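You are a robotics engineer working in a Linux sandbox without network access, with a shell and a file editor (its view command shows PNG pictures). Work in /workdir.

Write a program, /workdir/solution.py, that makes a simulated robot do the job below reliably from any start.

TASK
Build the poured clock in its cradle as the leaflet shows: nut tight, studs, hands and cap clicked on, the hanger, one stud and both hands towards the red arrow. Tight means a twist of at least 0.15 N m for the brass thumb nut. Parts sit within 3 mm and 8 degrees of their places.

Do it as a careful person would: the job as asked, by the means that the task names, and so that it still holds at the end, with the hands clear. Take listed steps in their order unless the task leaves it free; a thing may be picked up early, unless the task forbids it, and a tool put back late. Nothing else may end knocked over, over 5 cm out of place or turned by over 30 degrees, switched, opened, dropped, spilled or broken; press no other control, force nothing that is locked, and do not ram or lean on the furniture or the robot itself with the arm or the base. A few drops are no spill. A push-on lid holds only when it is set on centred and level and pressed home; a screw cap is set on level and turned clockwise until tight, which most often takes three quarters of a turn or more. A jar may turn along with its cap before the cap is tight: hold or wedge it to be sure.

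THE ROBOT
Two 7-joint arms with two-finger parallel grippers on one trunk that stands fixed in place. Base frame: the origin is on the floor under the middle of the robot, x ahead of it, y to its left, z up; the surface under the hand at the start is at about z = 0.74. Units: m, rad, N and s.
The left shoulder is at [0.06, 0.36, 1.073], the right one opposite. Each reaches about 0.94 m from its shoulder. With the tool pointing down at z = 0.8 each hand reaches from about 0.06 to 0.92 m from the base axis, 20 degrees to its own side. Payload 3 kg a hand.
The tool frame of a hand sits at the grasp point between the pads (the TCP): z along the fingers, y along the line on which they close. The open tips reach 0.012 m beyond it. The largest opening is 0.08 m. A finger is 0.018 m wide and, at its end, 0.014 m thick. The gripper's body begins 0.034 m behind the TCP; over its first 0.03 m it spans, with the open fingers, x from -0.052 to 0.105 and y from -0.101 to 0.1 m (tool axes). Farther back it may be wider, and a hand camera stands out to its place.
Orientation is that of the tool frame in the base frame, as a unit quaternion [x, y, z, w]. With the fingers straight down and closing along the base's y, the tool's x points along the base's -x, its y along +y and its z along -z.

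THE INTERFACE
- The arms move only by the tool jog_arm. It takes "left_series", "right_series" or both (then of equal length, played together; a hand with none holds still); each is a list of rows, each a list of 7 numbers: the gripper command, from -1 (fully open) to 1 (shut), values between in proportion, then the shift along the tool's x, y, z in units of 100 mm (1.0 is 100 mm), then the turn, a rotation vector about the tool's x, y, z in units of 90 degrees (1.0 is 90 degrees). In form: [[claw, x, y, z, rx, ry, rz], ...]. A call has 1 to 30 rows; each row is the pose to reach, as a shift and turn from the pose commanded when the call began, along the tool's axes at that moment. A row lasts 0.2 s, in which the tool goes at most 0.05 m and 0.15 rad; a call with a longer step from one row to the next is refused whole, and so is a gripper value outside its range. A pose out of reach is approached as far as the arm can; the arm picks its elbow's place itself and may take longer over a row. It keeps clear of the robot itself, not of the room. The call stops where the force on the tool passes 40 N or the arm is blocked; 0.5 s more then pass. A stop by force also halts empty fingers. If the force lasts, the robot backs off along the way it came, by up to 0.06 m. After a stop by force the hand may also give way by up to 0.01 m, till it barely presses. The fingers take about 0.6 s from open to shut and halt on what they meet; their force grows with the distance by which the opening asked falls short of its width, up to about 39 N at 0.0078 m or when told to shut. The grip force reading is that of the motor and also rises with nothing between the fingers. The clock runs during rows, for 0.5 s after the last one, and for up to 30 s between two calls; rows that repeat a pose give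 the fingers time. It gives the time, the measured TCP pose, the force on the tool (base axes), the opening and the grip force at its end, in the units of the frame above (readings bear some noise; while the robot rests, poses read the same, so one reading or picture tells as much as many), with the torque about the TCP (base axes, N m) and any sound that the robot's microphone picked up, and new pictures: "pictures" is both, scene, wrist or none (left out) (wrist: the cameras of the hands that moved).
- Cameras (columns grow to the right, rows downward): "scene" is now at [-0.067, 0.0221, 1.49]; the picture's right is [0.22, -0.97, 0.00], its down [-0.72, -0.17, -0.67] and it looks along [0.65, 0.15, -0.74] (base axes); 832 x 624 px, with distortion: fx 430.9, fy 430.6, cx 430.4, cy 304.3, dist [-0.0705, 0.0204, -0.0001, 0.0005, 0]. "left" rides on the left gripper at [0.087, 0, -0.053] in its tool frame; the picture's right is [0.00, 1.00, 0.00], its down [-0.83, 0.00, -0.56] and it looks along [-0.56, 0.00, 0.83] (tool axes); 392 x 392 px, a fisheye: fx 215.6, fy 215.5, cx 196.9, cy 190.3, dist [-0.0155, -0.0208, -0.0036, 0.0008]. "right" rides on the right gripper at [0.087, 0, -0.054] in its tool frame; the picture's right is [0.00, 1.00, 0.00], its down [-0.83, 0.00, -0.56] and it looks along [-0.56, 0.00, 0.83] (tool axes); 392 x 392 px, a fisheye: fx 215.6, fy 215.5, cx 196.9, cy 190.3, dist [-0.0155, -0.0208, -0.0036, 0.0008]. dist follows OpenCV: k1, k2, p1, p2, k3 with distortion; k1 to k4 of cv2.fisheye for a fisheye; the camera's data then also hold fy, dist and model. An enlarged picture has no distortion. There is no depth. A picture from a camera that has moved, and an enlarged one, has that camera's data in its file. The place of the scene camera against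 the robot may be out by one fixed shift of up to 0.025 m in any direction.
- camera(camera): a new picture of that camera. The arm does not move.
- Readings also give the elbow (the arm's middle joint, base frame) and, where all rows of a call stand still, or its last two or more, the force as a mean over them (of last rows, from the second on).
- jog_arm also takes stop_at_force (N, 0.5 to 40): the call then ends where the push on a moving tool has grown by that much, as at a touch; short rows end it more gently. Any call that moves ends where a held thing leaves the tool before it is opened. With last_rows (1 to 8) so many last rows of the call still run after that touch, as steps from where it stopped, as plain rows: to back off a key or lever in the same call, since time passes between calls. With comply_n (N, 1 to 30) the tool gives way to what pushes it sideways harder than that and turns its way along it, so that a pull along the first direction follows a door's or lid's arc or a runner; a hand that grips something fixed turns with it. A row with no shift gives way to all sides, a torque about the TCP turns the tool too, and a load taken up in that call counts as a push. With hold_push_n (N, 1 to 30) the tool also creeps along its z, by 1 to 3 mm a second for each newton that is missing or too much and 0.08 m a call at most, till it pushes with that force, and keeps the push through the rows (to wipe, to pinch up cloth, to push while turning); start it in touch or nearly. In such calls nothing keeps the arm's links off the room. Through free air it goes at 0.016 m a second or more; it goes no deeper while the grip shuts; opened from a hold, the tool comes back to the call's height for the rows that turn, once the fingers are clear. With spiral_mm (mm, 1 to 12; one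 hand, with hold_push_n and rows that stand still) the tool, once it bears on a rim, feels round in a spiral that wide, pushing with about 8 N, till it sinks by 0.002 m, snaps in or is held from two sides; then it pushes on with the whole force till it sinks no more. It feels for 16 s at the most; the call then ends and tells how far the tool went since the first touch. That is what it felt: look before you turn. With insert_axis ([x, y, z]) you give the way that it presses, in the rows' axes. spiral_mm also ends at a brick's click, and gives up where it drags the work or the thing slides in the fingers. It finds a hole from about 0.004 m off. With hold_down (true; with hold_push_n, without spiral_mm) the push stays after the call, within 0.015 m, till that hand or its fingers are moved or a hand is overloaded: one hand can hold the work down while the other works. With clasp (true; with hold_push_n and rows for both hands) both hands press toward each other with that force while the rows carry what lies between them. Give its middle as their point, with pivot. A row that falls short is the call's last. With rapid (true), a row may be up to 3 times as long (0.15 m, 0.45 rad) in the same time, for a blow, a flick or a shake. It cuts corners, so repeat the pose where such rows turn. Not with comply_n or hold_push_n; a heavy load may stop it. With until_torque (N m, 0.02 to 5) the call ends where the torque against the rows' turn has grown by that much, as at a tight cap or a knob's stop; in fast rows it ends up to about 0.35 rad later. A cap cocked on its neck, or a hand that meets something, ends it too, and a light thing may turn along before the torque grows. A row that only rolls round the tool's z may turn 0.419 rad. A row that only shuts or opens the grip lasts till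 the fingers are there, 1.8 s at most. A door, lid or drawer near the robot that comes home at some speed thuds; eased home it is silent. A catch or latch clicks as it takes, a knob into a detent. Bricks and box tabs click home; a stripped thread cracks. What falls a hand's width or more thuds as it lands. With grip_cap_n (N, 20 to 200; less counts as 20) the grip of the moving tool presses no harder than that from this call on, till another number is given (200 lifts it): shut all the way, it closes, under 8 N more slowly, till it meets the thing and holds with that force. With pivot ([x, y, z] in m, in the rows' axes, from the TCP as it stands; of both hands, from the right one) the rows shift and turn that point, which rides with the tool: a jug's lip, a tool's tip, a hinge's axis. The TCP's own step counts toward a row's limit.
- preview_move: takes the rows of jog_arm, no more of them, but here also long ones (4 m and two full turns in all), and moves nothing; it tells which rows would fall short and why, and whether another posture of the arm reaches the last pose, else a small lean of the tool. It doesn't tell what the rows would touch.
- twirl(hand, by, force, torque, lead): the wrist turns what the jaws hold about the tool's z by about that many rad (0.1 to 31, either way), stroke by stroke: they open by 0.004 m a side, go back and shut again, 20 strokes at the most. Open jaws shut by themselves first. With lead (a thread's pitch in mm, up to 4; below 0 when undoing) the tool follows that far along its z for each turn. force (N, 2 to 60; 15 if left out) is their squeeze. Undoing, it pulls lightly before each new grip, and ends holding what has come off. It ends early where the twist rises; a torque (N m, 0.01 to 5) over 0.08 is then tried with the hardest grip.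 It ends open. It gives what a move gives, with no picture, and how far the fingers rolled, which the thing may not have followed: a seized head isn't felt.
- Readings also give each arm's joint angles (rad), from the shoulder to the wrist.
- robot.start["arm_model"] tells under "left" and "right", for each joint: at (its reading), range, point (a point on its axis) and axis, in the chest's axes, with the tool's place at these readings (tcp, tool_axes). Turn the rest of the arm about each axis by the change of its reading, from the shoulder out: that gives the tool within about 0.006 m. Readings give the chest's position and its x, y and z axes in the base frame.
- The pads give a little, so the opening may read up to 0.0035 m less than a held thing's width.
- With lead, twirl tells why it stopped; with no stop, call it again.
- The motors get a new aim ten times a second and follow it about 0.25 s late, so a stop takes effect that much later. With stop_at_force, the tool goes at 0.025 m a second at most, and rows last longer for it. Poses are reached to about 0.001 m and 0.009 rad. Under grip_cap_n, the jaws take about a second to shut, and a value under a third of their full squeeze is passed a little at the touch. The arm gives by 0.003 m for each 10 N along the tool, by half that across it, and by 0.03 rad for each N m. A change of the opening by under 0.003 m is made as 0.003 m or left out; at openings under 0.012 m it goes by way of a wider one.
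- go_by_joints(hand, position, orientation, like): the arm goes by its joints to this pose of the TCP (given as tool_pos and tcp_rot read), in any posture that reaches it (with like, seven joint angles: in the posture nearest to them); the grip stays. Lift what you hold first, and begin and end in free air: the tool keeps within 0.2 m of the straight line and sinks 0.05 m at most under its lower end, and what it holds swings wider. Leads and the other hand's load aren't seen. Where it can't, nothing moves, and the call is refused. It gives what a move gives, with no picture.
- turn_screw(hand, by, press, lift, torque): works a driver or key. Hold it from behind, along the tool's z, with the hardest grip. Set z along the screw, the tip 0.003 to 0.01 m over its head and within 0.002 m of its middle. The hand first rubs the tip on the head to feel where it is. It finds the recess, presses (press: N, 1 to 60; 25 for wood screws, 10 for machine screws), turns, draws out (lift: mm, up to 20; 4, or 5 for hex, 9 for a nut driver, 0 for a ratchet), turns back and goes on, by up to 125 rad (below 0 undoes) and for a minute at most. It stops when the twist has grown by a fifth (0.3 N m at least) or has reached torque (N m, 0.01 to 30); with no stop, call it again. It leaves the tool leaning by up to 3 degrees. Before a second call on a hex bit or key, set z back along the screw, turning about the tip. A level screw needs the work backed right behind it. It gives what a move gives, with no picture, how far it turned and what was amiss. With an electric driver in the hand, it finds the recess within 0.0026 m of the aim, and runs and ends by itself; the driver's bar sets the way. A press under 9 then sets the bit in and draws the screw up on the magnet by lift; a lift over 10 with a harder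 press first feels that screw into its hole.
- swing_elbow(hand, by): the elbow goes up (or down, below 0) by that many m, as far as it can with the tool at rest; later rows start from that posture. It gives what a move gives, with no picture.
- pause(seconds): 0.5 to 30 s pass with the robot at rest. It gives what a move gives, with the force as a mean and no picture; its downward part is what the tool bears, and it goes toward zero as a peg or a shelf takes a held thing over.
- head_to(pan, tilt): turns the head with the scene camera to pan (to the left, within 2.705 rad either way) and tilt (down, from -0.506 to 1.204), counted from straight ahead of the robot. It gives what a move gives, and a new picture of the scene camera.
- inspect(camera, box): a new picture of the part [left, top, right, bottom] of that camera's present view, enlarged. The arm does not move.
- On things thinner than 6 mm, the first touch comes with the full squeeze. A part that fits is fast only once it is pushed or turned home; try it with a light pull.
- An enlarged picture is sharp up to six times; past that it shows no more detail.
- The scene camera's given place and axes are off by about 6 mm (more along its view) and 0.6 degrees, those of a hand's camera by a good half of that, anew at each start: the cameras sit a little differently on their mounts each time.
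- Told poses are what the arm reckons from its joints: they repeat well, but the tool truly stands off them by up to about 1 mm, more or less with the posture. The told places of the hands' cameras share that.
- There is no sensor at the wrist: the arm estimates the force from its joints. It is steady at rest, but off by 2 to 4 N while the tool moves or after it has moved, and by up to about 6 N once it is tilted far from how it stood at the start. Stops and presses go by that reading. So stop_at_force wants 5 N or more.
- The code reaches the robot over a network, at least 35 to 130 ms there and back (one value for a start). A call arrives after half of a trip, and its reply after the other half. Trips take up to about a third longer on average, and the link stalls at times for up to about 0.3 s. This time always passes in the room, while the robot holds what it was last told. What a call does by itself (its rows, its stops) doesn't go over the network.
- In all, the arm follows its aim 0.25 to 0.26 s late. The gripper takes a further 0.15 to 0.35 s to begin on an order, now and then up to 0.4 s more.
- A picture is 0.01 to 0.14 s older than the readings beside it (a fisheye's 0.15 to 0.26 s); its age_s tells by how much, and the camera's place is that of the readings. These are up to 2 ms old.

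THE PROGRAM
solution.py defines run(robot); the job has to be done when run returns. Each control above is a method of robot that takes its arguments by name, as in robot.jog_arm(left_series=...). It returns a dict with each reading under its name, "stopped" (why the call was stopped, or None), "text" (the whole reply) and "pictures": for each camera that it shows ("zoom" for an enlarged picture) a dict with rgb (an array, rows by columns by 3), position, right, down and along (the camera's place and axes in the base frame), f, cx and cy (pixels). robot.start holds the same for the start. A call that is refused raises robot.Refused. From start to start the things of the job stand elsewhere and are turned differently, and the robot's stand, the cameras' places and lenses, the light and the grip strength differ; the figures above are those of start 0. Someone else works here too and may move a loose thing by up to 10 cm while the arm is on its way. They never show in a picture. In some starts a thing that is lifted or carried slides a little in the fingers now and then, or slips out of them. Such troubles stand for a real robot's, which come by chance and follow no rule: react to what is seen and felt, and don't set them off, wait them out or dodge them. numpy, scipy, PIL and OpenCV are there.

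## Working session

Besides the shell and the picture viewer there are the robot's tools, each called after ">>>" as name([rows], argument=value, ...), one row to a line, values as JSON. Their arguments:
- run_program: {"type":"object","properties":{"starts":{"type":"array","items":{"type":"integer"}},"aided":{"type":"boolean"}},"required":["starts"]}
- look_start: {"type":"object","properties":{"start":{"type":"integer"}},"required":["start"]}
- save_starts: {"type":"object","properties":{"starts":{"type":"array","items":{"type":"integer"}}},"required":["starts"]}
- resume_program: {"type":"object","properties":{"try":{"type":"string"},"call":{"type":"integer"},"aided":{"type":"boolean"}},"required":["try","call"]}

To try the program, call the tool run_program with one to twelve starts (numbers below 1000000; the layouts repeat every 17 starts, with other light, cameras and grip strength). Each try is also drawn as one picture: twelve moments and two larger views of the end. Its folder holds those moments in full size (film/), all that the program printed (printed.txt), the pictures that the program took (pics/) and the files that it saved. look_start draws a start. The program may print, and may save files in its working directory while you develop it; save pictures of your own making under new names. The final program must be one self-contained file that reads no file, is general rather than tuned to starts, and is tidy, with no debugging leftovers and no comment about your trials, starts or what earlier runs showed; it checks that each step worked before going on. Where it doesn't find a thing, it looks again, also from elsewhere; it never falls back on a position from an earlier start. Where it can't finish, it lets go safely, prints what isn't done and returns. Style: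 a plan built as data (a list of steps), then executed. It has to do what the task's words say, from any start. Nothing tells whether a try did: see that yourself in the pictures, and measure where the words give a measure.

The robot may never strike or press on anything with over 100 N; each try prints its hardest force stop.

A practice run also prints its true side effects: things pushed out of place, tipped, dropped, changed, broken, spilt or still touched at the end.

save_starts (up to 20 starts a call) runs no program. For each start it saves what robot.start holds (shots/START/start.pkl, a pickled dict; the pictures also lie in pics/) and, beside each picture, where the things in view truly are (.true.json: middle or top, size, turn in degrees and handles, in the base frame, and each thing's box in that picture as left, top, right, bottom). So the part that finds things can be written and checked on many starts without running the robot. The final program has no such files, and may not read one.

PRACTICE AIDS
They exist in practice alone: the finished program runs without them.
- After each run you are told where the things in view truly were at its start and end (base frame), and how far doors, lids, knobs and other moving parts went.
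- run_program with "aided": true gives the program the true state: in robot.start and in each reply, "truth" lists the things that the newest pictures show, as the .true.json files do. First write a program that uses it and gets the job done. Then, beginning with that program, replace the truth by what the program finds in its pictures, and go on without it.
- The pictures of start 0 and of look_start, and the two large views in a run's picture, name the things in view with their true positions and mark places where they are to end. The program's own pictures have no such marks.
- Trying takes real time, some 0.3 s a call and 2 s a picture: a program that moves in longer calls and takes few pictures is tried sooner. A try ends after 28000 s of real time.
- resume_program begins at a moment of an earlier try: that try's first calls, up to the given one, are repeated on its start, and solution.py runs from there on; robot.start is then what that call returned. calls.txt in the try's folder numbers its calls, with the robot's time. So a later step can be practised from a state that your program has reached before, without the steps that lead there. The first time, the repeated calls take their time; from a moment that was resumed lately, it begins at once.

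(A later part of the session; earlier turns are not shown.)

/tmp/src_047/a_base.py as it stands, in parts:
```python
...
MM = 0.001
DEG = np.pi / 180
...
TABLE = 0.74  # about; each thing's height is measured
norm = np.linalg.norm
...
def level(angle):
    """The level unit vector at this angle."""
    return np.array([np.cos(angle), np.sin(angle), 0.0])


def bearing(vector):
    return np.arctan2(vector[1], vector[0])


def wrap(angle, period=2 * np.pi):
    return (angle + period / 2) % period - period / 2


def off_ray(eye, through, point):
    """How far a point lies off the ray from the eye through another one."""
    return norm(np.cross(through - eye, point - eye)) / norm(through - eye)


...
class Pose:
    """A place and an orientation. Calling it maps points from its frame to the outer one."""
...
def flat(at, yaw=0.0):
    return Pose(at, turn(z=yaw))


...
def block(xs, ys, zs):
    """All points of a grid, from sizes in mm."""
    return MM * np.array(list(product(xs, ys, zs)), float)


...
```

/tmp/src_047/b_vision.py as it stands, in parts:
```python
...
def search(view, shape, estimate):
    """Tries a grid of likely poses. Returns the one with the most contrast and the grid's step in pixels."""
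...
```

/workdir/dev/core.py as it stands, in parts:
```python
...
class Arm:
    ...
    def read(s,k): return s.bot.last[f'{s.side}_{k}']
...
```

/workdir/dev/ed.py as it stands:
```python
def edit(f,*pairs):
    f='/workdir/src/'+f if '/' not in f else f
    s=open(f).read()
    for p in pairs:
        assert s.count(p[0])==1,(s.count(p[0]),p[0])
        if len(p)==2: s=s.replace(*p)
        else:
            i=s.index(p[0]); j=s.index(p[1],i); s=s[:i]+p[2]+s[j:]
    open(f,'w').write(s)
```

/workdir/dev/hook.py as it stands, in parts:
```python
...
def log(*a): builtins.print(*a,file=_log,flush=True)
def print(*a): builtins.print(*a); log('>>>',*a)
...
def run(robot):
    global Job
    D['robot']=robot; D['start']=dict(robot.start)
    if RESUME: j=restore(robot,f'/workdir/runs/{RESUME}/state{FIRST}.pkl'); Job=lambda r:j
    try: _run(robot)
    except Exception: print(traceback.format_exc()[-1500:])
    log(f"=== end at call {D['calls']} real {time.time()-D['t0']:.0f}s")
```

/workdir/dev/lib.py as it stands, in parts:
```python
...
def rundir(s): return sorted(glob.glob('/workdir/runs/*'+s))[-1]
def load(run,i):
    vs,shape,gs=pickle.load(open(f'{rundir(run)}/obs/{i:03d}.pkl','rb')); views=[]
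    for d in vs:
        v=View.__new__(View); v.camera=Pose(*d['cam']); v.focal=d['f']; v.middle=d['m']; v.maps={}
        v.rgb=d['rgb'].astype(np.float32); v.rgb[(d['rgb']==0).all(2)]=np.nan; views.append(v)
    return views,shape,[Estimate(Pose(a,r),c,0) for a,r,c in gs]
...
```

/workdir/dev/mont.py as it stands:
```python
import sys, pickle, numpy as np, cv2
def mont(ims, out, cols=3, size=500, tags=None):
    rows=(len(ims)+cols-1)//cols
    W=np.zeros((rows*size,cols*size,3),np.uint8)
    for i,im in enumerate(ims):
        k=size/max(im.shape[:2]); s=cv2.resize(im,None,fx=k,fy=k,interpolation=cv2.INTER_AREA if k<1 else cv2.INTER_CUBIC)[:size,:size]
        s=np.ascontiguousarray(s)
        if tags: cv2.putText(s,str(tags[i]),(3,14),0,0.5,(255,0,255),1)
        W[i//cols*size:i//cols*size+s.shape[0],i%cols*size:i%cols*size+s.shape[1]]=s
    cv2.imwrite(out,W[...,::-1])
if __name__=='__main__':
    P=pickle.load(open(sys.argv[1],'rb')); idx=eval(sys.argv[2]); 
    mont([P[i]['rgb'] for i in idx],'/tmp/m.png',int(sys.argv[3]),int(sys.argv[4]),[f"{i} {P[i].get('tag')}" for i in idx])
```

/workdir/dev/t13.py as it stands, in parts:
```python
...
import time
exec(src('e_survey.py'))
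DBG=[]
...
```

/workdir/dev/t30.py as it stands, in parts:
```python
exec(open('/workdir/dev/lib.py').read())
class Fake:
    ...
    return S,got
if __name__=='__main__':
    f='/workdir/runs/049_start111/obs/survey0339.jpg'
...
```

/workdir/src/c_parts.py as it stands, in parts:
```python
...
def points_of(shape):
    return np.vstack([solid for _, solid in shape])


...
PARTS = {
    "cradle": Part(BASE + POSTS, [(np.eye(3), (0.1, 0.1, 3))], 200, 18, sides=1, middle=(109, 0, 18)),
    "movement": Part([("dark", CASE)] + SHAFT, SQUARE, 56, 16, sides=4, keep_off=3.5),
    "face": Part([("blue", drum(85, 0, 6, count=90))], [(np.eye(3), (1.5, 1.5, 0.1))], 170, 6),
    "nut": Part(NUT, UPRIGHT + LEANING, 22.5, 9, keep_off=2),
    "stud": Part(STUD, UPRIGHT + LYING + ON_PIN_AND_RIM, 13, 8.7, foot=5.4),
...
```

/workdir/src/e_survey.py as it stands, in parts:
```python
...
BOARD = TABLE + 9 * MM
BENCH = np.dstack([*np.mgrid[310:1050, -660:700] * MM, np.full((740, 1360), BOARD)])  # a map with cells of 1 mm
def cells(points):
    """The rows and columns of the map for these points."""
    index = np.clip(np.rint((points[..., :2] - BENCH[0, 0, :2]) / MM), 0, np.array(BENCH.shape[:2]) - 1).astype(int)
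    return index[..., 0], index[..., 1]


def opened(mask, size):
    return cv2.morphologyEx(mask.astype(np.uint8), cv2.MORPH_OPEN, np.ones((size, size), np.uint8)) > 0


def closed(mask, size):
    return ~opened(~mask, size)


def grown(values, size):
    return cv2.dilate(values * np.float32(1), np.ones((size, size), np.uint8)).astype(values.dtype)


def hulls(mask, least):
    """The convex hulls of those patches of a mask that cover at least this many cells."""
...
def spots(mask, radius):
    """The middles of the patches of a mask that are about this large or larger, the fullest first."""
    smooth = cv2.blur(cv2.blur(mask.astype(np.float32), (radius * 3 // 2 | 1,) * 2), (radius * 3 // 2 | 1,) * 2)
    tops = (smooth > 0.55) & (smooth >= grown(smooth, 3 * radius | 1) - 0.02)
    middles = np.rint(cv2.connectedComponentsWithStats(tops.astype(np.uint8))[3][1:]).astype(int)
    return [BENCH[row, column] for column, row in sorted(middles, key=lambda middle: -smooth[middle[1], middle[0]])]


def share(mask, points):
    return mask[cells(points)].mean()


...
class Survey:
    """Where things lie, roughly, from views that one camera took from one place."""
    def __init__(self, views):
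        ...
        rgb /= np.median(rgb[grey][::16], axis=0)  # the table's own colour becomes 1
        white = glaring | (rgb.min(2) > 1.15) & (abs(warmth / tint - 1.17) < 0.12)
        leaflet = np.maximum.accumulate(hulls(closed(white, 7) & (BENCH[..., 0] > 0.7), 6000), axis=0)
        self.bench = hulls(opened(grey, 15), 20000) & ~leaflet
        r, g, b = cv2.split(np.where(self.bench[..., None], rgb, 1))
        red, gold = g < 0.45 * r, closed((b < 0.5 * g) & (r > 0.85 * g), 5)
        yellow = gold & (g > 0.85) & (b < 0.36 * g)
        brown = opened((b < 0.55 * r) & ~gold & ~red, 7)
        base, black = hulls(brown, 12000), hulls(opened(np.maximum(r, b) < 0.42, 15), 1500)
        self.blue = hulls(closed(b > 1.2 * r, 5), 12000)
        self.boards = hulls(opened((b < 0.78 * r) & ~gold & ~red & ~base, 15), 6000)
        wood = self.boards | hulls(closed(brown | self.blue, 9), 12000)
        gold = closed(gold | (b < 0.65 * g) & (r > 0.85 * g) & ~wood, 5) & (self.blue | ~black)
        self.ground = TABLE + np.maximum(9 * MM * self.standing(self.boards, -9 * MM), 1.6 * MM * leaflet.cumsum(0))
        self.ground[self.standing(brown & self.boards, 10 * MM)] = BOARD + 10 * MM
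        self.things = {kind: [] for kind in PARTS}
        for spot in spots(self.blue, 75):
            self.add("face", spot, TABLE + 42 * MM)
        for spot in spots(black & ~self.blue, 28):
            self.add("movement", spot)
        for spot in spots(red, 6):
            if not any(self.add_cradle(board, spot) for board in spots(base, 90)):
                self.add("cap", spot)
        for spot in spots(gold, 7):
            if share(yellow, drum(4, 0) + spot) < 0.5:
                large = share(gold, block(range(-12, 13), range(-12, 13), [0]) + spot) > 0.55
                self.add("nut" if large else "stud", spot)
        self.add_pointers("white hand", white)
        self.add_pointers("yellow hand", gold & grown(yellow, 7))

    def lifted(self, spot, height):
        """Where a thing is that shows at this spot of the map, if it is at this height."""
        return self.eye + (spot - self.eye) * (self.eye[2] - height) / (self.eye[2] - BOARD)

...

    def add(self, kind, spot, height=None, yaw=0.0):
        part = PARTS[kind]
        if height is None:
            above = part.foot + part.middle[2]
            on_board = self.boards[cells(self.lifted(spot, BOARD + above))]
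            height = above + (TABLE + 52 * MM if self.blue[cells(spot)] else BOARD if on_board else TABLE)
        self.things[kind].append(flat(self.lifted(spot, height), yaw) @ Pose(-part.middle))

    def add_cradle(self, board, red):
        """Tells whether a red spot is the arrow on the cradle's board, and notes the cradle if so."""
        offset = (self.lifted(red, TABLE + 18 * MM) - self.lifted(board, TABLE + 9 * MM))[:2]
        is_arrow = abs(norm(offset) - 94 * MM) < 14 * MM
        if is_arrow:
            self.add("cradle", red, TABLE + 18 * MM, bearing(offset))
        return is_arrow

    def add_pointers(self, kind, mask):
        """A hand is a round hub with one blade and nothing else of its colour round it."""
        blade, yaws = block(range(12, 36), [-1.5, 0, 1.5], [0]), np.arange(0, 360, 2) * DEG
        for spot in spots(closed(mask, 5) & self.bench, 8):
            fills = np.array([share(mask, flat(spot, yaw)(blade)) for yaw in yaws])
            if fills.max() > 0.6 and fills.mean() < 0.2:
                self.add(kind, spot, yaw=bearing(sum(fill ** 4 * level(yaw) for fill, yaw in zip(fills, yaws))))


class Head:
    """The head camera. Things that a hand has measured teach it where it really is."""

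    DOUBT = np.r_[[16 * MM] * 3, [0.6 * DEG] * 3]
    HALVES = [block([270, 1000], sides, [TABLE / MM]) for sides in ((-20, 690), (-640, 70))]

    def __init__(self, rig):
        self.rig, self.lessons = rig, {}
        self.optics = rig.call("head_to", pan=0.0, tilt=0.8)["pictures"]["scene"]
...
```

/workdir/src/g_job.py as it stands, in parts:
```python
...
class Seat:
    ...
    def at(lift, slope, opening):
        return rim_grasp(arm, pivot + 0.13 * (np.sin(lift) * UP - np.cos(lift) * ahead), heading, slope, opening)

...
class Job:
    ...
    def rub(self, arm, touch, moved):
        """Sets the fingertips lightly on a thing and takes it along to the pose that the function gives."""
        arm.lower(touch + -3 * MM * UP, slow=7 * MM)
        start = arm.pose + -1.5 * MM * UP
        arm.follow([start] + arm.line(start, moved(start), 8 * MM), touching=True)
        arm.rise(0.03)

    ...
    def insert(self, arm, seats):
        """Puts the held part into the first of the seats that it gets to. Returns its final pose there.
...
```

View /tmp/m.png

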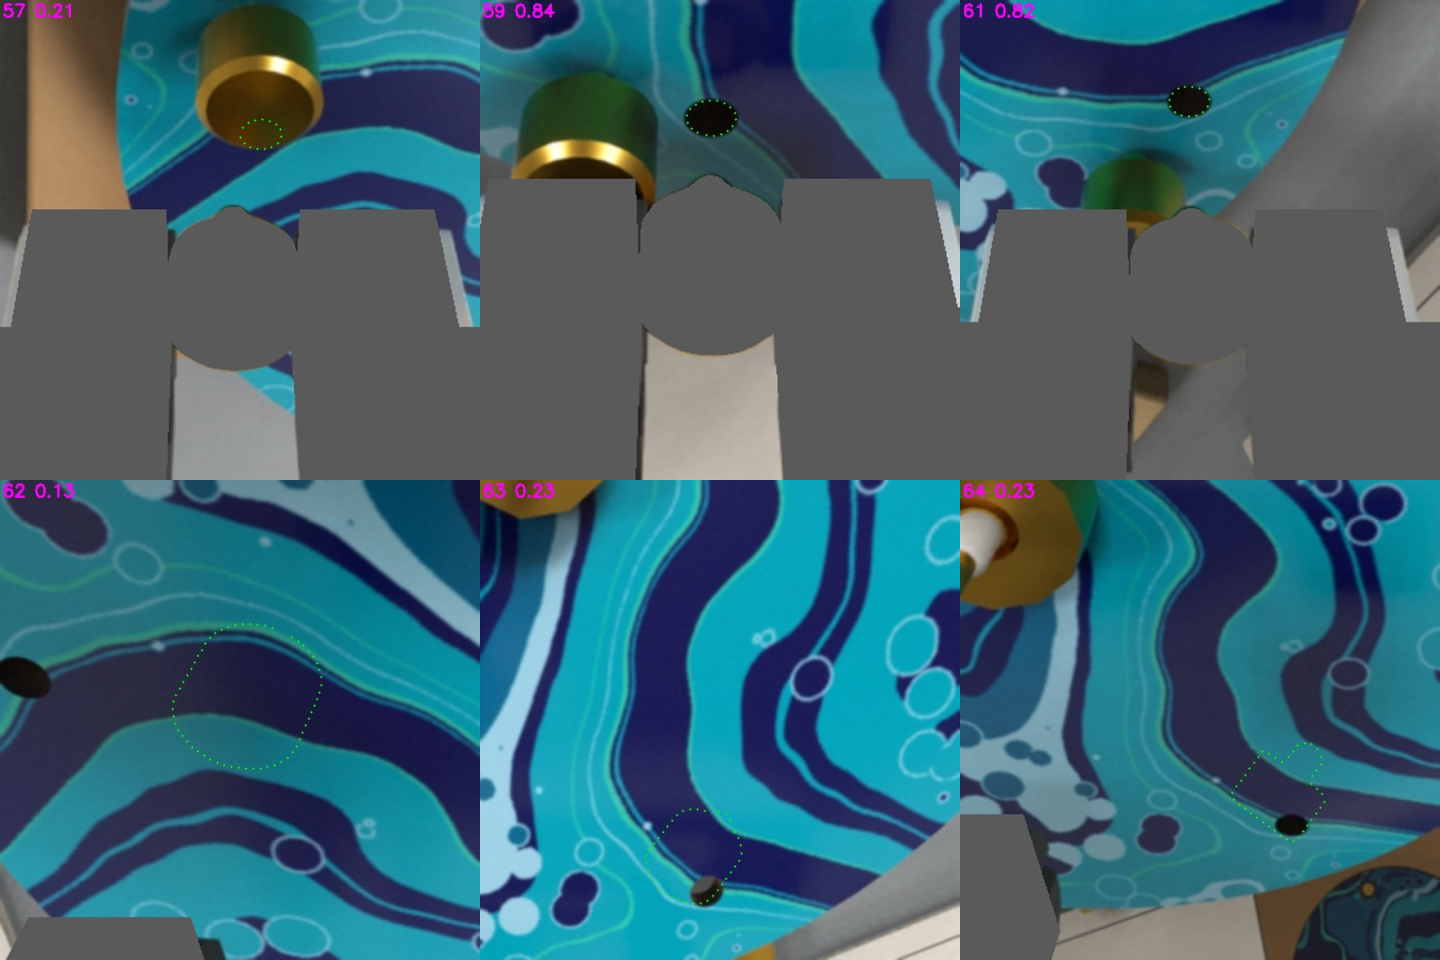

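```bash
cd /workdir; cat > dev/drops <<'E'
#!/usr/bin/env python3
import sys,glob,re
for d in sorted(glob.glob('/workdir/runs/'+sys.argv[1]+'*')):
    print('##',d.split('/')[-1]); out=[]
    L=open(d+'/log.txt').read().split('\n'); call=0
    for i,l in enumerate(L):
        m=re.match(r'(\d+) \d+s',l)
        if m: call=int(m[1])
        if l.startswith('=== step'):
            if len(out)>1: print(' '.join(out))
            out=['S'+l.split()[2]]
        elif 'TRUE' in l:
            t=l.split('TRUE')[1].strip().replace(', ',',')
            out.append(f"\n   @{call} "+(t if len(t)<60 else 'studs')+' ->')
        elif l.startswith('>>>') and 'was dropped' not in l and ': ' in l:
            t=l.split(': ',1)[1]; t=re.sub(r'(the )?(yellow hand|white hand|cap|stud|nut|movement) ?','',t)[:22]
            if out[-1].startswith(t): out[-1]+='+'
            else: out.append(t+';')
        elif re.match(r'\d+ \d+s rub(<drag_clear| [lr])',l) and out[0]!='S3': 
            if out[-1].startswith('DRAG'): out[-1]+='+'
            else: out.append('DRAG')
        elif ' snap' in l and not out[-1]=='ok': out.append('ok')
    print(' '.join(out))
E
chmod +x dev/drops; dev/drops 050 | grep -v "cradle is not\|^S[0-9]* ok$" | sed 's/^\(S[0-9]*\) $/\1/' | tr '\n' '~' | sed 's/\(S[0-9]*\)~   @/\1 @/g' | tr '~' '\n' | cut -c1-190
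```

```text
## 050_start119
S3 @104 nut[653,-20,744]y-51t0 -> is not where it was se;
S4 @232 studs -> ok
S6 @344 studs -> has slipped out of the; is not in its place; ok
S8 @513 yellow[640,-73,751]y-8t0 -> DRAG++ 
   @586 yellow[653,-46,751]y-32t0 -> ok
S9 DRAG+++ does not come within r; DRAG+++ does not come within r; DRAG something is in the wa;+ DRAG 
   @865 white[721,-63,751]y40t0 -> 
   @889 white[727,83,794]y69t0 -> is not where it was se;+
S10 @932 cap[715,-126,753]y-22t0 -> 
   @958 cap[718,16,744]y-45t0 -> is not where it was se;+ and its place are not ;+ is not where it was se; ok
## 050_start121
S3 @96 nut[660,-312,753]y117t0 ->
S4 @194 studs -> ok
S6 @303 studs -> ok
S8 @410 yellow[719,-76,742]y10t0 -> DRAG+ 
   @466 yellow[707,-64,742]y72t0 -> ok
S9 @533 white[698,-218,751]y10t0 -> DRAG+++ does not come within r; DRAG+++ does not come within r; DRAG 
   @700 white[753,-190,751]y13t0 -> ok
S10 @766 cap[794,-154,753]y-26t0 -> 
   @790 cap[780,-73,745]y0t180 -> ok
## 050_start123
S3 @101 nut[585,-73,744]y127t0 ->
S4 @198 studs -> ok
S6 @305 studs -> ok
S8 @412 yellow[687,-94,742]y-45t0 -> there is no way to tak;+++++ DRAG+++ does not come within r;
S9 @579 white[680,-198,751]y-3t0 -> DRAG no is to be found;+ is not where it was se;+ no is to be found;++
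S10 @850 cap[723,-5,796]y52t0 -> 
   @876 cap[720,-15,798]y80t90 -> no is to be found;+++++
## 050_start125
S3 @128 nut[514,-185,744]y58t0 ->
S4
## 050_start128
S3 @109 nut[567,-229,744]y105t0 ->
S4 @218 studs -> ok
S6 @356 studs -> ok
S8 @454 yellow[692,-147,763]y14t0 -> no is to be found;++ DRAG+++ does not come within r; DRAG+++ does not come within r; something is in the wa;+
S9 @757 white[653,-321,751]y8t0 -> DRAG+++ does not come within r; DRAG+++ does not come within r; DRAG+++ does not come within r; DRAG+++ does not come within r; DRAG+++ does not come withi
   @1114 white[715,-268,751]y22t0 -> and its place are not ;
S10 @1146 white[677,-111,794]y-171t0 -> 
   @1168 cap[769,-245,747]y-89t90 -> and its place are not ;+++++
## 050_start129
S3 @101 nut[551,-114,753]y22t0 -> is not where it was se;
S4 @213 studs -> ok
S6 @352 studs -> ok
S8 @461 yellow[644,-14,746]y170t95 -> no is to be found;++++++
S9 @708 white[654,-62,755]y44t11 -> 
   @731 white[670,44,794]y19t0 -> and its place are not ;+++++
S10 @878 white[677,-66,754]y20t33 -> 
   @901 cap[692,-48,753]y36t0 -> and its place are not ;+++++
## 050_start131
S3 @103 nut[592,-161,744]y78t0 ->
S4 @210 studs -> something is in the wa; ok
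S5 something is in the wa; ok
S6 @364 studs -> ok
S8 @473 yellow[713,-149,742]y27t0 -> 
   @496 yellow[716,-134,742]y47t0 -> ok
S9 @562 white[713,-250,751]y12t0 -> DRAG+++ does not come within r; DRAG++ 
   @689 white[744,-46,794]y63t0 -> ok
S10 @756  -> 
   @779 cap[805,-142,744]y150t0 -> something is in the wa; ok
## 050_start133
S3 @122 nut[465,-232,744]y-76t0 ->
S4 @219 studs -> ok
S6 @363 studs -> ok
S8 @464 yellow[721,-172,742]y39t178 -> DRAG++ 
   @535 yellow[678,-181,742]y-10t0 -> DRAG++ something is in the wa;+ DRAG ok
S9 @707 white[728,-219,751]y15t0 -> DRAG+++ does not come within r; DRAG+ 
   @825 white[757,-95,797]y52t40 -> is not where it was se; no is to be found; is not where it was se; no is to be found;+
S10 @979 cap[851,-364,763]y129t0 -> 
   @1001  -> is not where it was se; and its place are not ;++++
```

```bash
cd /workdir; cat > dev/t31.py <<'E'
import sys,glob,re,numpy as np
num=lambda s:np.array([float(x) for x in re.findall(r'-?\d+\.?\d*',s)])
for d in sorted(glob.glob('/workdir/runs/'+sys.argv[1]+'*')):
    L=open(d+'/log.txt').read().split('\n'); step=0; last=None; pend=None
    for i,l in enumerate(L):
        if l.startswith('=== step'): step=int(l.split()[2])
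        m=re.search(r'identify<measure s([\d.]+) \[(.*?)\] yaw (\S+) tilt (\S+)',l)
        if m:
            last=num(m[2]),float(m[3]),float(m[4])
            if pend: print(pend[0],'got',(last[0]-pend[1][0])[:2].round().astype(int),'dyaw %.0f'%(last[1]-pend[1][1])); pend=None
        if step>3 and re.match(r'\d+ \d+s rub',l) and last:
            a=re.search(r'\[(.*?)\] hd (\S+) ln (\S+) rl \S+ F\[(.*?)\]',L[i-1]); b=re.search(r'\[(.*?)\] hd (\S+) ln (\S+) rl \S+ F\[(.*?)\]',l)
            p=num(a[1]); h=np.radians(float(a[2])); off=p-last[0]; across=off[:2]@[-np.sin(h),np.cos(h)]
            pend=(f"{d[-3:]} {l.split()[0]:>4} ln{a[3]:>3} ac{across:4.0f} z{last[0][2]:.0f} t{last[2]:.0f} touch{off[2]:5.1f} end{num(b[1])[2]-last[0][2]:5.1f} F{num(b[4])[2]:.0f} ask{(num(b[1])-p)[:2].round().astype(int)}",last)
E
python3 dev/t31.py 050 | awk '{k=$1; c[k]++; if(c[k]<=9) print}'
```

```text
119  525 ln -0 ac  12 z751 t1 touch 15.2 end 13.4 F-0 ask[ 8 29] got [2 4] dyaw 3
119  541 ln  0 ac  12 z751 t1 touch 15.3 end 13.3 F0 ask[15 27] got [4 4] dyaw 1
119  557 ln  0 ac  12 z751 t0 touch 15.3 end 15.2 F5 ask[ 0 19] got [ 0 14] dyaw -0
119  644 ln-10 ac  12 z751 t1 touch 16.9 end 14.7 F1 ask[14 14] got [3 2] dyaw 0
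119  663 ln -0 ac  12 z752 t2 touch 13.9 end 13.6 F4 ask[13 13] got [7 6] dyaw -1
119  678 ln  0 ac  13 z751 t1 touch 15.5 end 15.2 F7 ask[17  9] got [7 3] dyaw -0
119  694 ln  0 ac  12 z750 t1 touch 15.8 end 14.1 F1 ask[28  7] got [5 0] dyaw -0
119  712 ln -0 ac  12 z751 t0 touch 14.9 end 13.4 F1 ask[29  7] got [3 1] dyaw 0
119  728 ln -0 ac  11 z751 t0 touch 14.9 end 15.1 F3 ask[20  5] got [2 0] dyaw -0
121  423 ln -0 ac  12 z741 t1 touch 16.1 end 15.9 F6 ask[-19   0] got [-16   0] dyaw 0
121  439 ln -0 ac  12 z741 t1 touch 15.6 end 15.4 F6 ask[-19   6] got [-13   4] dyaw 0
121  546 ln-10 ac   0 z750 t0 touch 17.0 end 15.5 F2 ask[19  5] got [1 0] dyaw 0
121  562 ln-10 ac  -0 z750 t0 touch 16.9 end 15.3 F1 ask[-45   0] got [-1  0] dyaw -2
121  577 ln-10 ac   0 z750 t1 touch 16.9 end 15.4 F3 ask[19  5] got [4 1] dyaw 0
121  593 ln-10 ac   0 z750 t0 touch 17.0 end 15.6 F-0 ask[16  4] got [4 2] dyaw 1
121  610 ln -0 ac  -0 z750 t1 touch 15.5 end 15.3 F7 ask[20  0] got [9 0] dyaw 0
121  625 ln -0 ac  -0 z750 t1 touch 15.0 end 15.3 F6 ask[19  0] got [8 0] dyaw 0
121  640 ln -0 ac   0 z751 t1 touch 15.3 end 15.1 F8 ask[19  5] got [8 2] dyaw 0
123  494 ln-10 ac -11 z742 t10 touch 21.1 end 23.2 F6 ask[ 38 -23] got [ 15 -24] dyaw 0
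123  519 ln 10 ac -12 z741 t0 touch 17.0 end 15.3 F2 ask[45  0] got [16  1] dyaw -1
123  535 ln -0 ac -12 z740 t1 touch 17.7 end 17.2 F4 ask[43  0] got [0 0] dyaw -0
123  551 ln -0 ac -12 z740 t1 touch 17.3 end 17.0 F4 ask[44  1] got [ -83 -140] dyaw 45
123  592 ln -0 ac -12 z749 t0 touch 16.2 end 13.9 F-1 ask[ 10 -17] got [218 334] dyaw 74
128  586 ln 10 ac -12 z761 t1 touch 17.6 end 15.9 F2 ask[-32 -32] got [  3 -28] dyaw -35
128  602 ln  0 ac -12 z740 t1 touch 16.3 end 16.3 F6 ask[-21 -22] got [-11  -9] dyaw 1
128  618 ln -0 ac   0 z741 t1 touch 15.6 end 15.6 F6 ask[-17 -10] got [-4 -3] dyaw 0
128  634 ln -0 ac -12 z741 t1 touch 16.8 end 16.0 F4 ask[-17 -10] got [-6 -4] dyaw 2
128  650 ln -0 ac   0 z741 t0 touch 15.4 end 15.2 F4 ask[-19   1] got [-9  0] dyaw -1
128  665 ln -0 ac -12 z741 t0 touch 16.2 end 16.2 F5 ask[-20   0] got [-9  1] dyaw 1
128  680 ln  0 ac -12 z741 t0 touch 15.6 end 15.5 F7 ask[-19   0] got [-6  0] dyaw -1
128  694 ln  0 ac -12 z741 t0 touch 15.8 end 15.4 F6 ask[-19   0] got [-6  0] dyaw -0
128  769 ln-10 ac   0 z750 t0 touch 17.4 end 16.1 F1 ask[14  0] got [ 1 -1] dyaw 0
131  575 ln  0 ac -12 z750 t0 touch 15.6 end 13.4 F2 ask[ 18 -11] got [ 6 -3] dyaw 1
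131  590 ln -0 ac -12 z750 t0 touch 15.8 end 14.0 F2 ask[19 -6] got [ 5 -1] dyaw 0
131  605 ln  0 ac -13 z750 t0 touch 15.9 end 14.3 F2 ask[19 -6] got [ 7 -1] dyaw 0
131  620 ln -0 ac   0 z750 t0 touch 16.1 end 15.8 F6 ask[19 -6] got [ 8 -1] dyaw 0
131  636 ln  0 ac   0 z750 t1 touch 14.9 end 15.2 F3 ask[20  0] got [12  0] dyaw -0
131  650 ln  0 ac   0 z751 t1 touch 14.7 end 13.3 F4 ask[31  0] got [9 0] dyaw 0
131  664 ln -0 ac  -0 z750 t1 touch 15.3 end 15.5 F1 ask[ 24 -14] got [11 -4] dyaw 0
133  477 ln 20 ac -12 z741 t0 touch 17.8 end 20.7 F8 ask[-25   5] got [-4  1] dyaw -1
133  493 ln 10 ac -12 z741 t0 touch 17.3 end 17.0 F3 ask[-34   0] got [-31   0] dyaw -3
133  509 ln  0 ac  12 z742 t0 touch 15.2 end 15.1 F4 ask[-45   0] got [-35   0] dyaw -0
133  547 ln  0 ac  12 z741 t0 touch 15.9 end 15.8 F4 ask[-9 17] got [-7 14] dyaw 1
133  562 ln -0 ac   0 z741 t0 touch 15.7 end 15.7 F7 ask[20  0] got [14  0] dyaw 0
133  578 ln -0 ac   1 z740 t0 touch 16.2 end 16.2 F6 ask[-18   5] got [-13   4] dyaw 0
133  633 ln  0 ac  -0 z741 t0 touch 16.0 end 16.1 F5 ask[-29   0] got [-21   0] dyaw 0
133  720 ln-20 ac  -1 z750 t0 touch 18.2 end 15.8 F1 ask[31 32] got [2 2] dyaw -0
133  736 ln  0 ac  12 z750 t0 touch 15.4 end 15.7 F8 ask[32 31] got [4 4] dyaw 0
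```

```bash
cd /workdir; cat > dev/sv <<'E'
#!/usr/bin/env python3
# sv "[(run,call,name),...]" : crops of survey maps round a thing's true place
exec(open('/workdir/dev/lib.py').read())
ims=[]
for run,call,name,*at in eval(sys.argv[1]):
    d=rundir(run); f=[x for x in sorted(glob.glob(d+'/obs/survey*.jpg')) if int(x[-8:-4])>=call][0]
    eye,T=pickle.load(open(f[:-3]+'pkl','rb')); im=cv2.imread(f)[...,::-1]
    c=np.array(at[0])/1000 if at else np.array([t for t in T if name in t['name']][0]['centre']); p=eye+(c-eye)*(eye[2]-BOARD)/(eye[2]-c[2])
    M=np.array([[3,0,200-3*(699-p[1]*1000)],[0,3,200-3*(1049-p[0]*1000)]]); o=cv2.warpAffine(im,M,(400,400),flags=cv2.INTER_CUBIC)
    cv2.putText(o,f"{run[-3:]} {call} {name}",(3,18),0,0.6,(255,0,255),2); ims.append(o)
mont(ims,'/tmp/m.png',4,380)
E
chmod +x dev/sv; dev/sv "[('050_start128',454,'yellow'),('050_start129',461,'yellow'),('050_start119',889,'white'),('050_start133',825,'white'),('050_start123',600,'white'),('050_start123',876,'cap'),('050_start125',230,'stud',(771,-80,799)),('050_start119',958,'cap'),('050_start123',412,'yellow'),('050_start119',104,'nut'),('050_start129',101,'nut'),('050_start133',979,'cap')]"
```

```text
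(no output)
```

View /tmp/m.png

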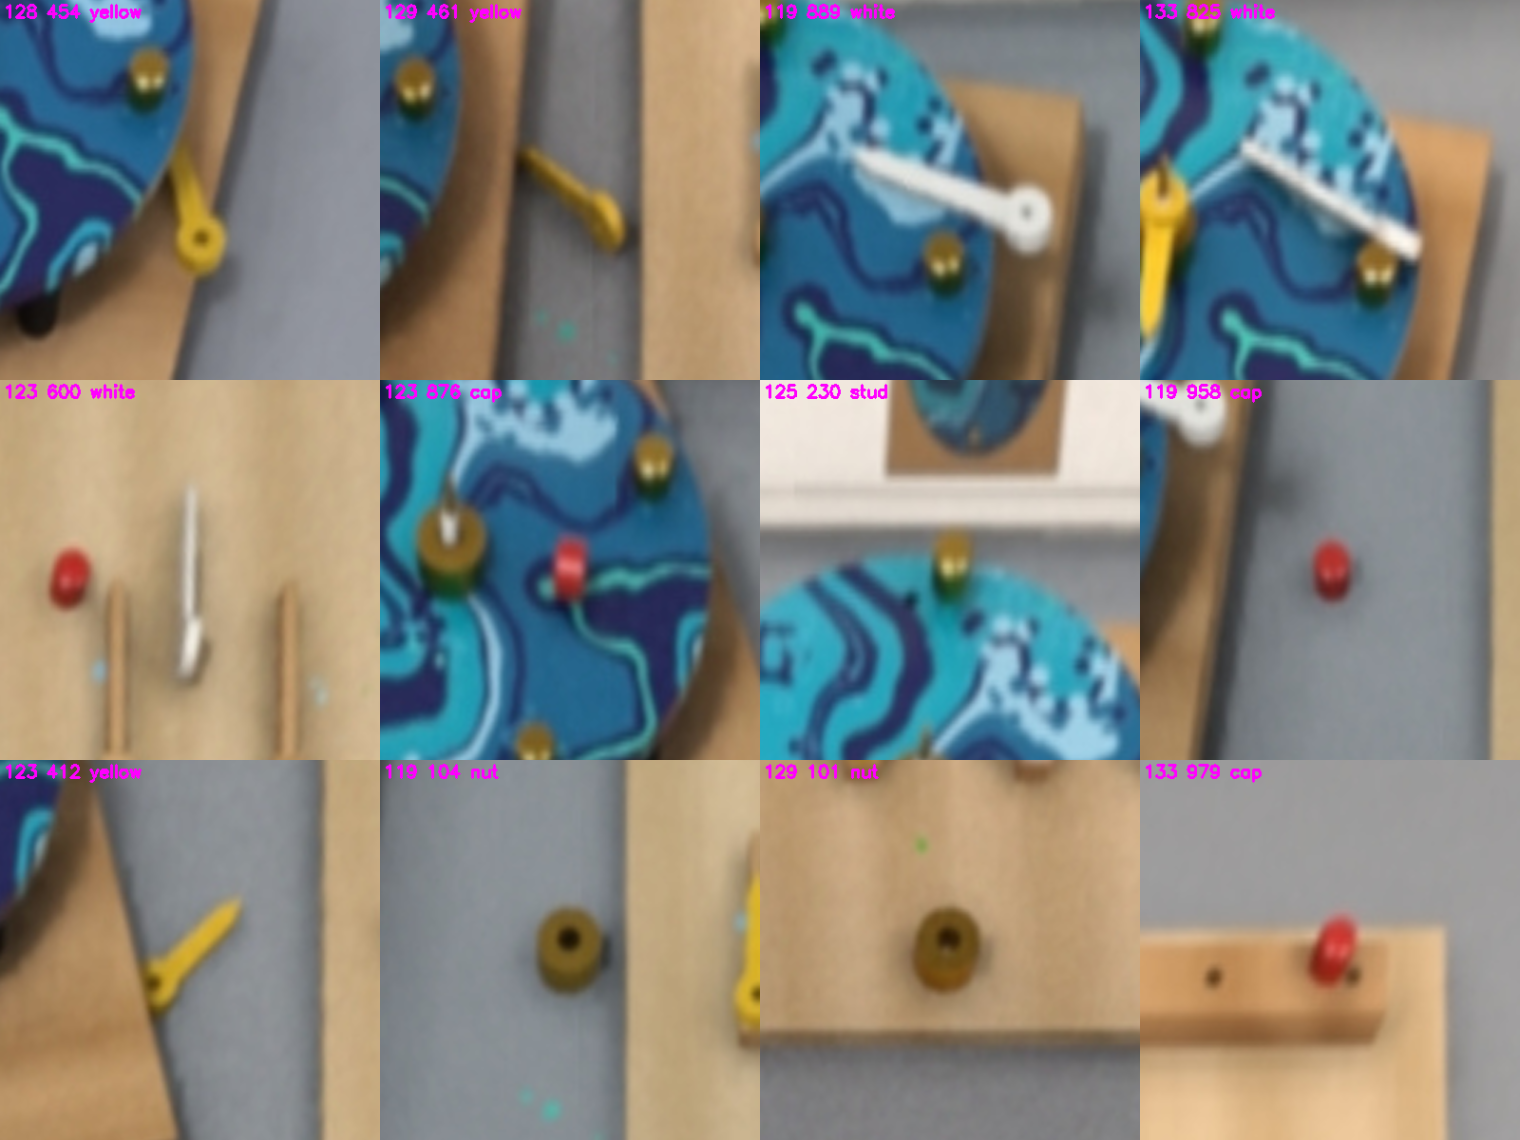

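```bash
cd /workdir; cat > dev/t32.py <<'E'
# survey regression on saved maps with truth
exec(open('/workdir/dev/lib.py').read())
from multiprocessing import Pool
class Fake:
    def __init__(s,f):
        im=cv2.imread(f)[::-1,::-1,::-1][-740:].astype(np.float32); im[im.sum(2)<12]=np.nan; s.im=im
        s.eye,s.T=pickle.load(open(f[:-3]+'pkl','rb')); s.camera=Pose(s.eye)
    def sample(s,p): return s.im.copy()
def one(f):
    v=Fake(f); S=Survey([v]); out=[]; tag=f.split('/')[-3][:3]+f.split('start')[1].split('/')[0]+'@'+str(int(f[-8:-4]))
    face=[np.array(t['centre']) for t in v.T if t['name']=='poured clock face']; cr=[t for t in v.T if 'cradle' in t['name']]
    built=face and cr and norm(face[0][:2]-np.array(cr[0]['centre'][:2]))<0.05
    for kind in ('nut','stud','yellow hand','white hand','cap'):
        T=[t for t in v.T if kind in t['name']]
        mids=[p(points_of(PARTS[kind].shape)) for p in S.things[kind]]; mids=[(m.min(0)+m.max(0))/2 for m in mids]; used=set()
        for t in T:
            c=np.array(t['centre']); r=norm((c-face[0])[:2]) if built else 1
            fitted=r<0.03 and c[2]>0.8 or kind=='nut' and r<0.003 or kind=='stud' and abs(r-.0713)<.002 and c[2]<.796 and t['tilt']<5
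            d=[off_ray(S.eye,m,c) for m in mids]
            if not d or min(d)>0.014:
                if not fitted: out.append(f"miss {kind[:3]}{(c*1000).round().astype(int).tolist()}")
                continue
            i=int(np.argmin(d)); used.add(i)
            if not fitted and abs(mids[i][2]-c[2])>0.012: out.append(f"z {kind[:3]} {1000*(mids[i][2]-c[2]):.0f}")
            if not fitted and 'hand' in kind and abs(wrap(S.things[kind][i].yaw-(t['yaw']+90)*DEG))>12*DEG and t['tilt']<15: out.append(f"yaw {kind[:3]} {wrap(S.things[kind][i].yaw-(t['yaw']+90)*DEG)/DEG:.0f}")
        for i,m in enumerate(mids):
            if i in used or built and off_ray(S.eye,m,face[0]+[0,0,.012])<.018: continue
            if kind=='cap' and cr and off_ray(S.eye,m,np.array(cr[0]['centre'])+0.094*level((cr[0]['yaw']+90)*DEG)-[0,0,.005])<.016: continue
            out.append(f"false {kind[:3]}{(m[:2]*100).round().astype(int).tolist()}")
    return tag,out
if __name__=='__main__':
    fs=[f[:-3]+'jpg' for f in sorted(glob.glob('/workdir/runs/'+(sys.argv[1] if len(sys.argv)>1 else '')+'*/obs/survey*.pkl')) if int(f[-8:-4])>15 and not ('050_start125' in f and int(f[-8:-4])>290)]
    seen={}; keep=[]
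    for f in fs:
        T=pickle.load(open(f[:-3]+'pkl','rb'))[1]; key=(f.split('/')[-3],tuple(sorted((t['name'],tuple(np.round(t['centre'],2))) for t in T)))
        if key not in seen and T: seen[key]=1; keep.append(f)
    res={}
    with Pool(2) as p:
        for tag,out in p.imap(one,keep):
            for o in out: res.setdefault((tag.split('@')[0],o.replace(', ',',')),[]).append(tag.split('@')[1])
    print(len(keep),'maps'); print('; '.join(f"{r} {o} @{c[0]}x{len(c)}" for (r,o),c in res.items()))
E
time python3 dev/t32.py
```

```text
201 maps
050119 miss stu[703,93,798] @407x1; 050119 z whi -44 @891x9; 050119 miss cap[708,201,796] @1113x1; 050119 miss cap[345,-501,996] @1193x1; 050123 miss whi[685,-210,755] @596x3; 050123 miss cap[720,-15,798] @878x1; 050125 miss stu[738,-201,756] @130x1; 050125 miss stu[752,-285,756] @210x1; 050125 miss stu[771,-80,799] @232x2; 050128 miss yel[692,-147,763] @456x1; 050128 miss cap[345,-502,1002] @1201x1; 050128 miss cap[346,-502,1002] @1246x1; 050129 false stu[63,-2] @463x3; 050129 false stu[65,0] @463x1; 050129 miss yel[644,-14,746] @463x11; 050129 false stu[63,-3] @733x8; 050129 miss whi[361,-506,998] @763x1; 050129 miss whi[366,-507,1000] @814x1; 050129 false whi[57,68] @880x1; 050129 miss cap[345,501,1000] @935x1; 050129 miss cap[340,-499,1000] @983x1; 050131 false cap[82,-17] @758x1; 050133 miss stu[819,-318,756] @201x1; 050133 miss whi[757,-95,797] @827x8; 050133 false cap[82,-27] @1003x1; 050133 miss cap[344,-501,998] @1068x1; 050133 miss cap[345,501,998] @1143x1<string>:751: RuntimeWarning: divide by zero encountered in divide
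<string>:751: RuntimeWarning: divide by zero encountered in divide

real	0m37.989s
user	1m8.430s
sys	0m5.738s
```

```bash
cd /workdir; python3 - <<'E'
import sys; sys.path.insert(0,'dev')
from ed import edit
edit('e_survey.py',
("""        base, black = hulls(brown, 12000), hulls(opened(np.maximum(r, b) < 0.42, 15), 1500)
""","""        self.base, black = hulls(brown, 12000), hulls(opened(np.maximum(r, b) < 0.42, 15), 1500)
"""),
("~gold & ~red & ~base, 15)","~gold & ~red & ~self.base, 15)"),
("""        gold = closed(gold | (b < 0.65 * g) & (r > 0.85 * g) & ~wood, 5) & (self.blue | ~black)
""","""        brass = gold | (b < 0.65 * g) & (r > 0.85 * g) & ~wood | (b < 0.7 * g) & (r < g) & self.blue  # it mirrors
        brass = closed(brass, 5) & (self.blue | ~black)
"""),
("        for spot in spots(red, 6):","    def lifted(",'''        for spot in spots(closed(red, 5), 5):
            if self.things["face"][:1] and self.blue[cells(spot)] or not any(self.add_cradle(board, spot) for board in spots(self.base, 90)):
                self.add("cap", spot)
        self.add_pointers("white hand", white & self.bench)
        yellow = self.add_pointers("yellow hand", brass & grown(yellow, 7))
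        for spot in spots(brass & ~yellow, 6):
            large = share(brass, block(range(-12, 13), range(-12, 13), [0]) + spot) > 0.55
            self.add("nut" if large else "stud", spot)

'''),
("    def add(self, kind, spot","    def add_cradle(",'''    def support(self, spot, above):
        """The height of what bears a thing that shows at this spot and is this far above it."""
        for mask, top, mapped in ((self.blue, 52 * MM, 52 * MM), (self.base, 18 * MM, 18 * MM), (self.boards, 9 * MM, 9 * MM)):
            if mask[cells(self.lifted(self.lifted(spot, TABLE + top + above), BOARD))]:
                return TABLE + top
        return TABLE

    def add(self, kind, spot, height=None, yaw=0.0, over=None):
        """Notes a thing whose middle shows at a spot. It is borne by what shows there, or at another spot."""
        part = PARTS[kind]
        if height is None:
            above, over = part.foot + part.middle[2], spot if over is None else over
            on_board = self.boards[cells(self.lifted(over, BOARD + above))]
            height = above + (TABLE + 52 * MM if self.blue[cells(over)] else BOARD if on_board else TABLE)
        self.things[kind].append(flat(self.lifted(spot, height), yaw) @ Pose(-part.middle))

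'''),
("    def add_pointers(self","class Head:",'''    def add_pointers(self, kind, mask):
        """Notes the long, thin patches of a mask as clock hands, thick at the hub, and returns those patches."""
        _, labels, sizes, _ = cv2.connectedComponentsWithStats(closed(mask, 5).astype(np.uint8))
        hands = []
        for label in np.flatnonzero((sizes[:, 4] > 80) & (sizes[:, 4] < 1400)):
            points = BENCH[labels == label]
            middle = points.mean(0)
            axis = np.linalg.svd(points - middle, full_matrices=False)[2][0]
            along = (points - middle) @ axis
            axis, along = (np.sign(np.sum(along ** 3)) * values for values in (axis, along))
            if 30 * MM < np.ptp(along) < 90 * MM and len(points) * MM ** 2 < 0.35 * np.ptp(along) ** 2:
                self.add(kind, middle + (along.min() + 8 * MM) * axis, yaw=bearing(axis), over=middle)
                hands.append(label)
        return np.isin(labels, hands)


'''))
edit('e_survey.py',("    def support(self","    def add(self",""),
('''            if self.things["face"][:1] and self.blue[cells(spot)] or not any(self.add_cradle(board, spot) for board in spots(self.base, 90)):
''','''            if self.blue[cells(spot)] or not any(self.add_cradle(board, spot) for board in spots(base, 90)):
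'''),("self.base, black","base, black"),("~self.base","~base"))
edit('/workdir/dev/t32.py',("im[im.sum(2)<12]=np.nan; s.im=im","im[im.sum(2)<12]=np.nan; s.im=np.maximum(im,2)"),("if not fitted: out.append(f\"miss","if not fitted and c[2]<0.9: out.append(f\"miss"))
E
time python3 dev/t32.py
```

```text
201 maps
050119 miss stu[703,93,798] @407x1; 050121 false whi[31,-53] @174x2; 050121 false whi[33,-51] @305x3; 050121 false whi[33,-52] @348x3; 050121 false whi[32,-50] @428x1; 050121 false whi[34,-51] @645x1; 050125 miss stu[738,-201,756] @130x1; 050128 false whi[31,-55] @200x4; 050128 false nut[69,-15] @456x1; 050128 miss yel[692,-147,763] @456x1; 050129 false whi[69,69] @16x9; 050129 false whi[32,50] @49x2; 050129 false whi[57,68] @49x2; 050129 false whi[68,69] @215x15; 050129 false whi[56,67] @332x2; 050129 false whi[56,68] @354x6; 050129 false whi[59,69] @398x3; 050129 false stu[63,-2] @463x2; 050129 false stu[65,0] @463x5; 050129 miss yel[644,-14,746] @463x8; 050129 false stu[63,-3] @763x6; 050131 false whi[31,-53] @189x1; 050131 false stu[70,-7] @758x1; 050131 false cap[82,-17] @758x1; 050133 false whi[31,-53] @124x4; 050133 false stu[81,-31] @201x1; 050133 false whi[31,-54] @297x2; 050133 false stu[82,-32] @344x1; 050133 miss whi[757,-95,797] @827x8; 050133 false cap[82,-27] @1003x1; 050133 false whi[31,-52] @1068x1
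real	0m34.519s
user	1m3.912s
sys	0m4.144s
```

```bash
cd /workdir; cat > dev/t33.py <<'E'
exec(open('/workdir/dev/t32.py').read().split("def one")[0])
ims=[]
for run,call,name,*at in eval(sys.argv[1]):
    f=[x for x in sorted(glob.glob(rundir(run)+'/obs/survey*.jpg')) if int(x[-8:-4])>=call][0]; v=Fake(f); L={}
    def tr(fr,ev,arg):
        if fr.f_code.co_name=='__init__' and 'views' in fr.f_locals:
            def loc(fr,ev,arg):
                if ev=='return': L.update(fr.f_locals)
                return loc
            return loc
    sys.settrace(tr); S=Survey([v]); sys.settrace(None)
    c=np.array(at[0])/1000 if at else np.array([t for t in v.T if name in t['name']][0]['centre']); r,k=cells(S.lifted(c,BOARD) if 0 else S.eye+(c-S.eye)*(S.eye[2]-BOARD)/(S.eye[2]-c[2]))
    cut=lambda a:cv2.resize(np.ascontiguousarray(a[r-40:r+40,k-40:k+40][::-1,::-1]).astype(np.uint8),(320,320),interpolation=cv2.INTER_NEAREST)
    y=L['gold']&(L['g']>0.85)&(L['b']<0.36*L['g']) if 'seeds' not in L else L['seeds']
    ims+=[cut(np.nan_to_num(v.im)),cut(np.dstack([L['brass'],y,L['white']])*255)]
mont(ims,'/tmp/m.png',6,260)
E
python3 dev/t33.py "[('050_start128',456,'yellow'),('050_start129',463,'yellow'),('050_start133',827,'white'),('050_start125',130,'',(738,-201,756)),('050_start133',201,'',(819,-318,756)),('050_start119',407,'',(703,93,798)),('050_start131',758,'',(700,-70,796)),('050_start129',763,'',(630,-30,749)),('050_start123',596,'white')]"
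```

```text
(no output)
```

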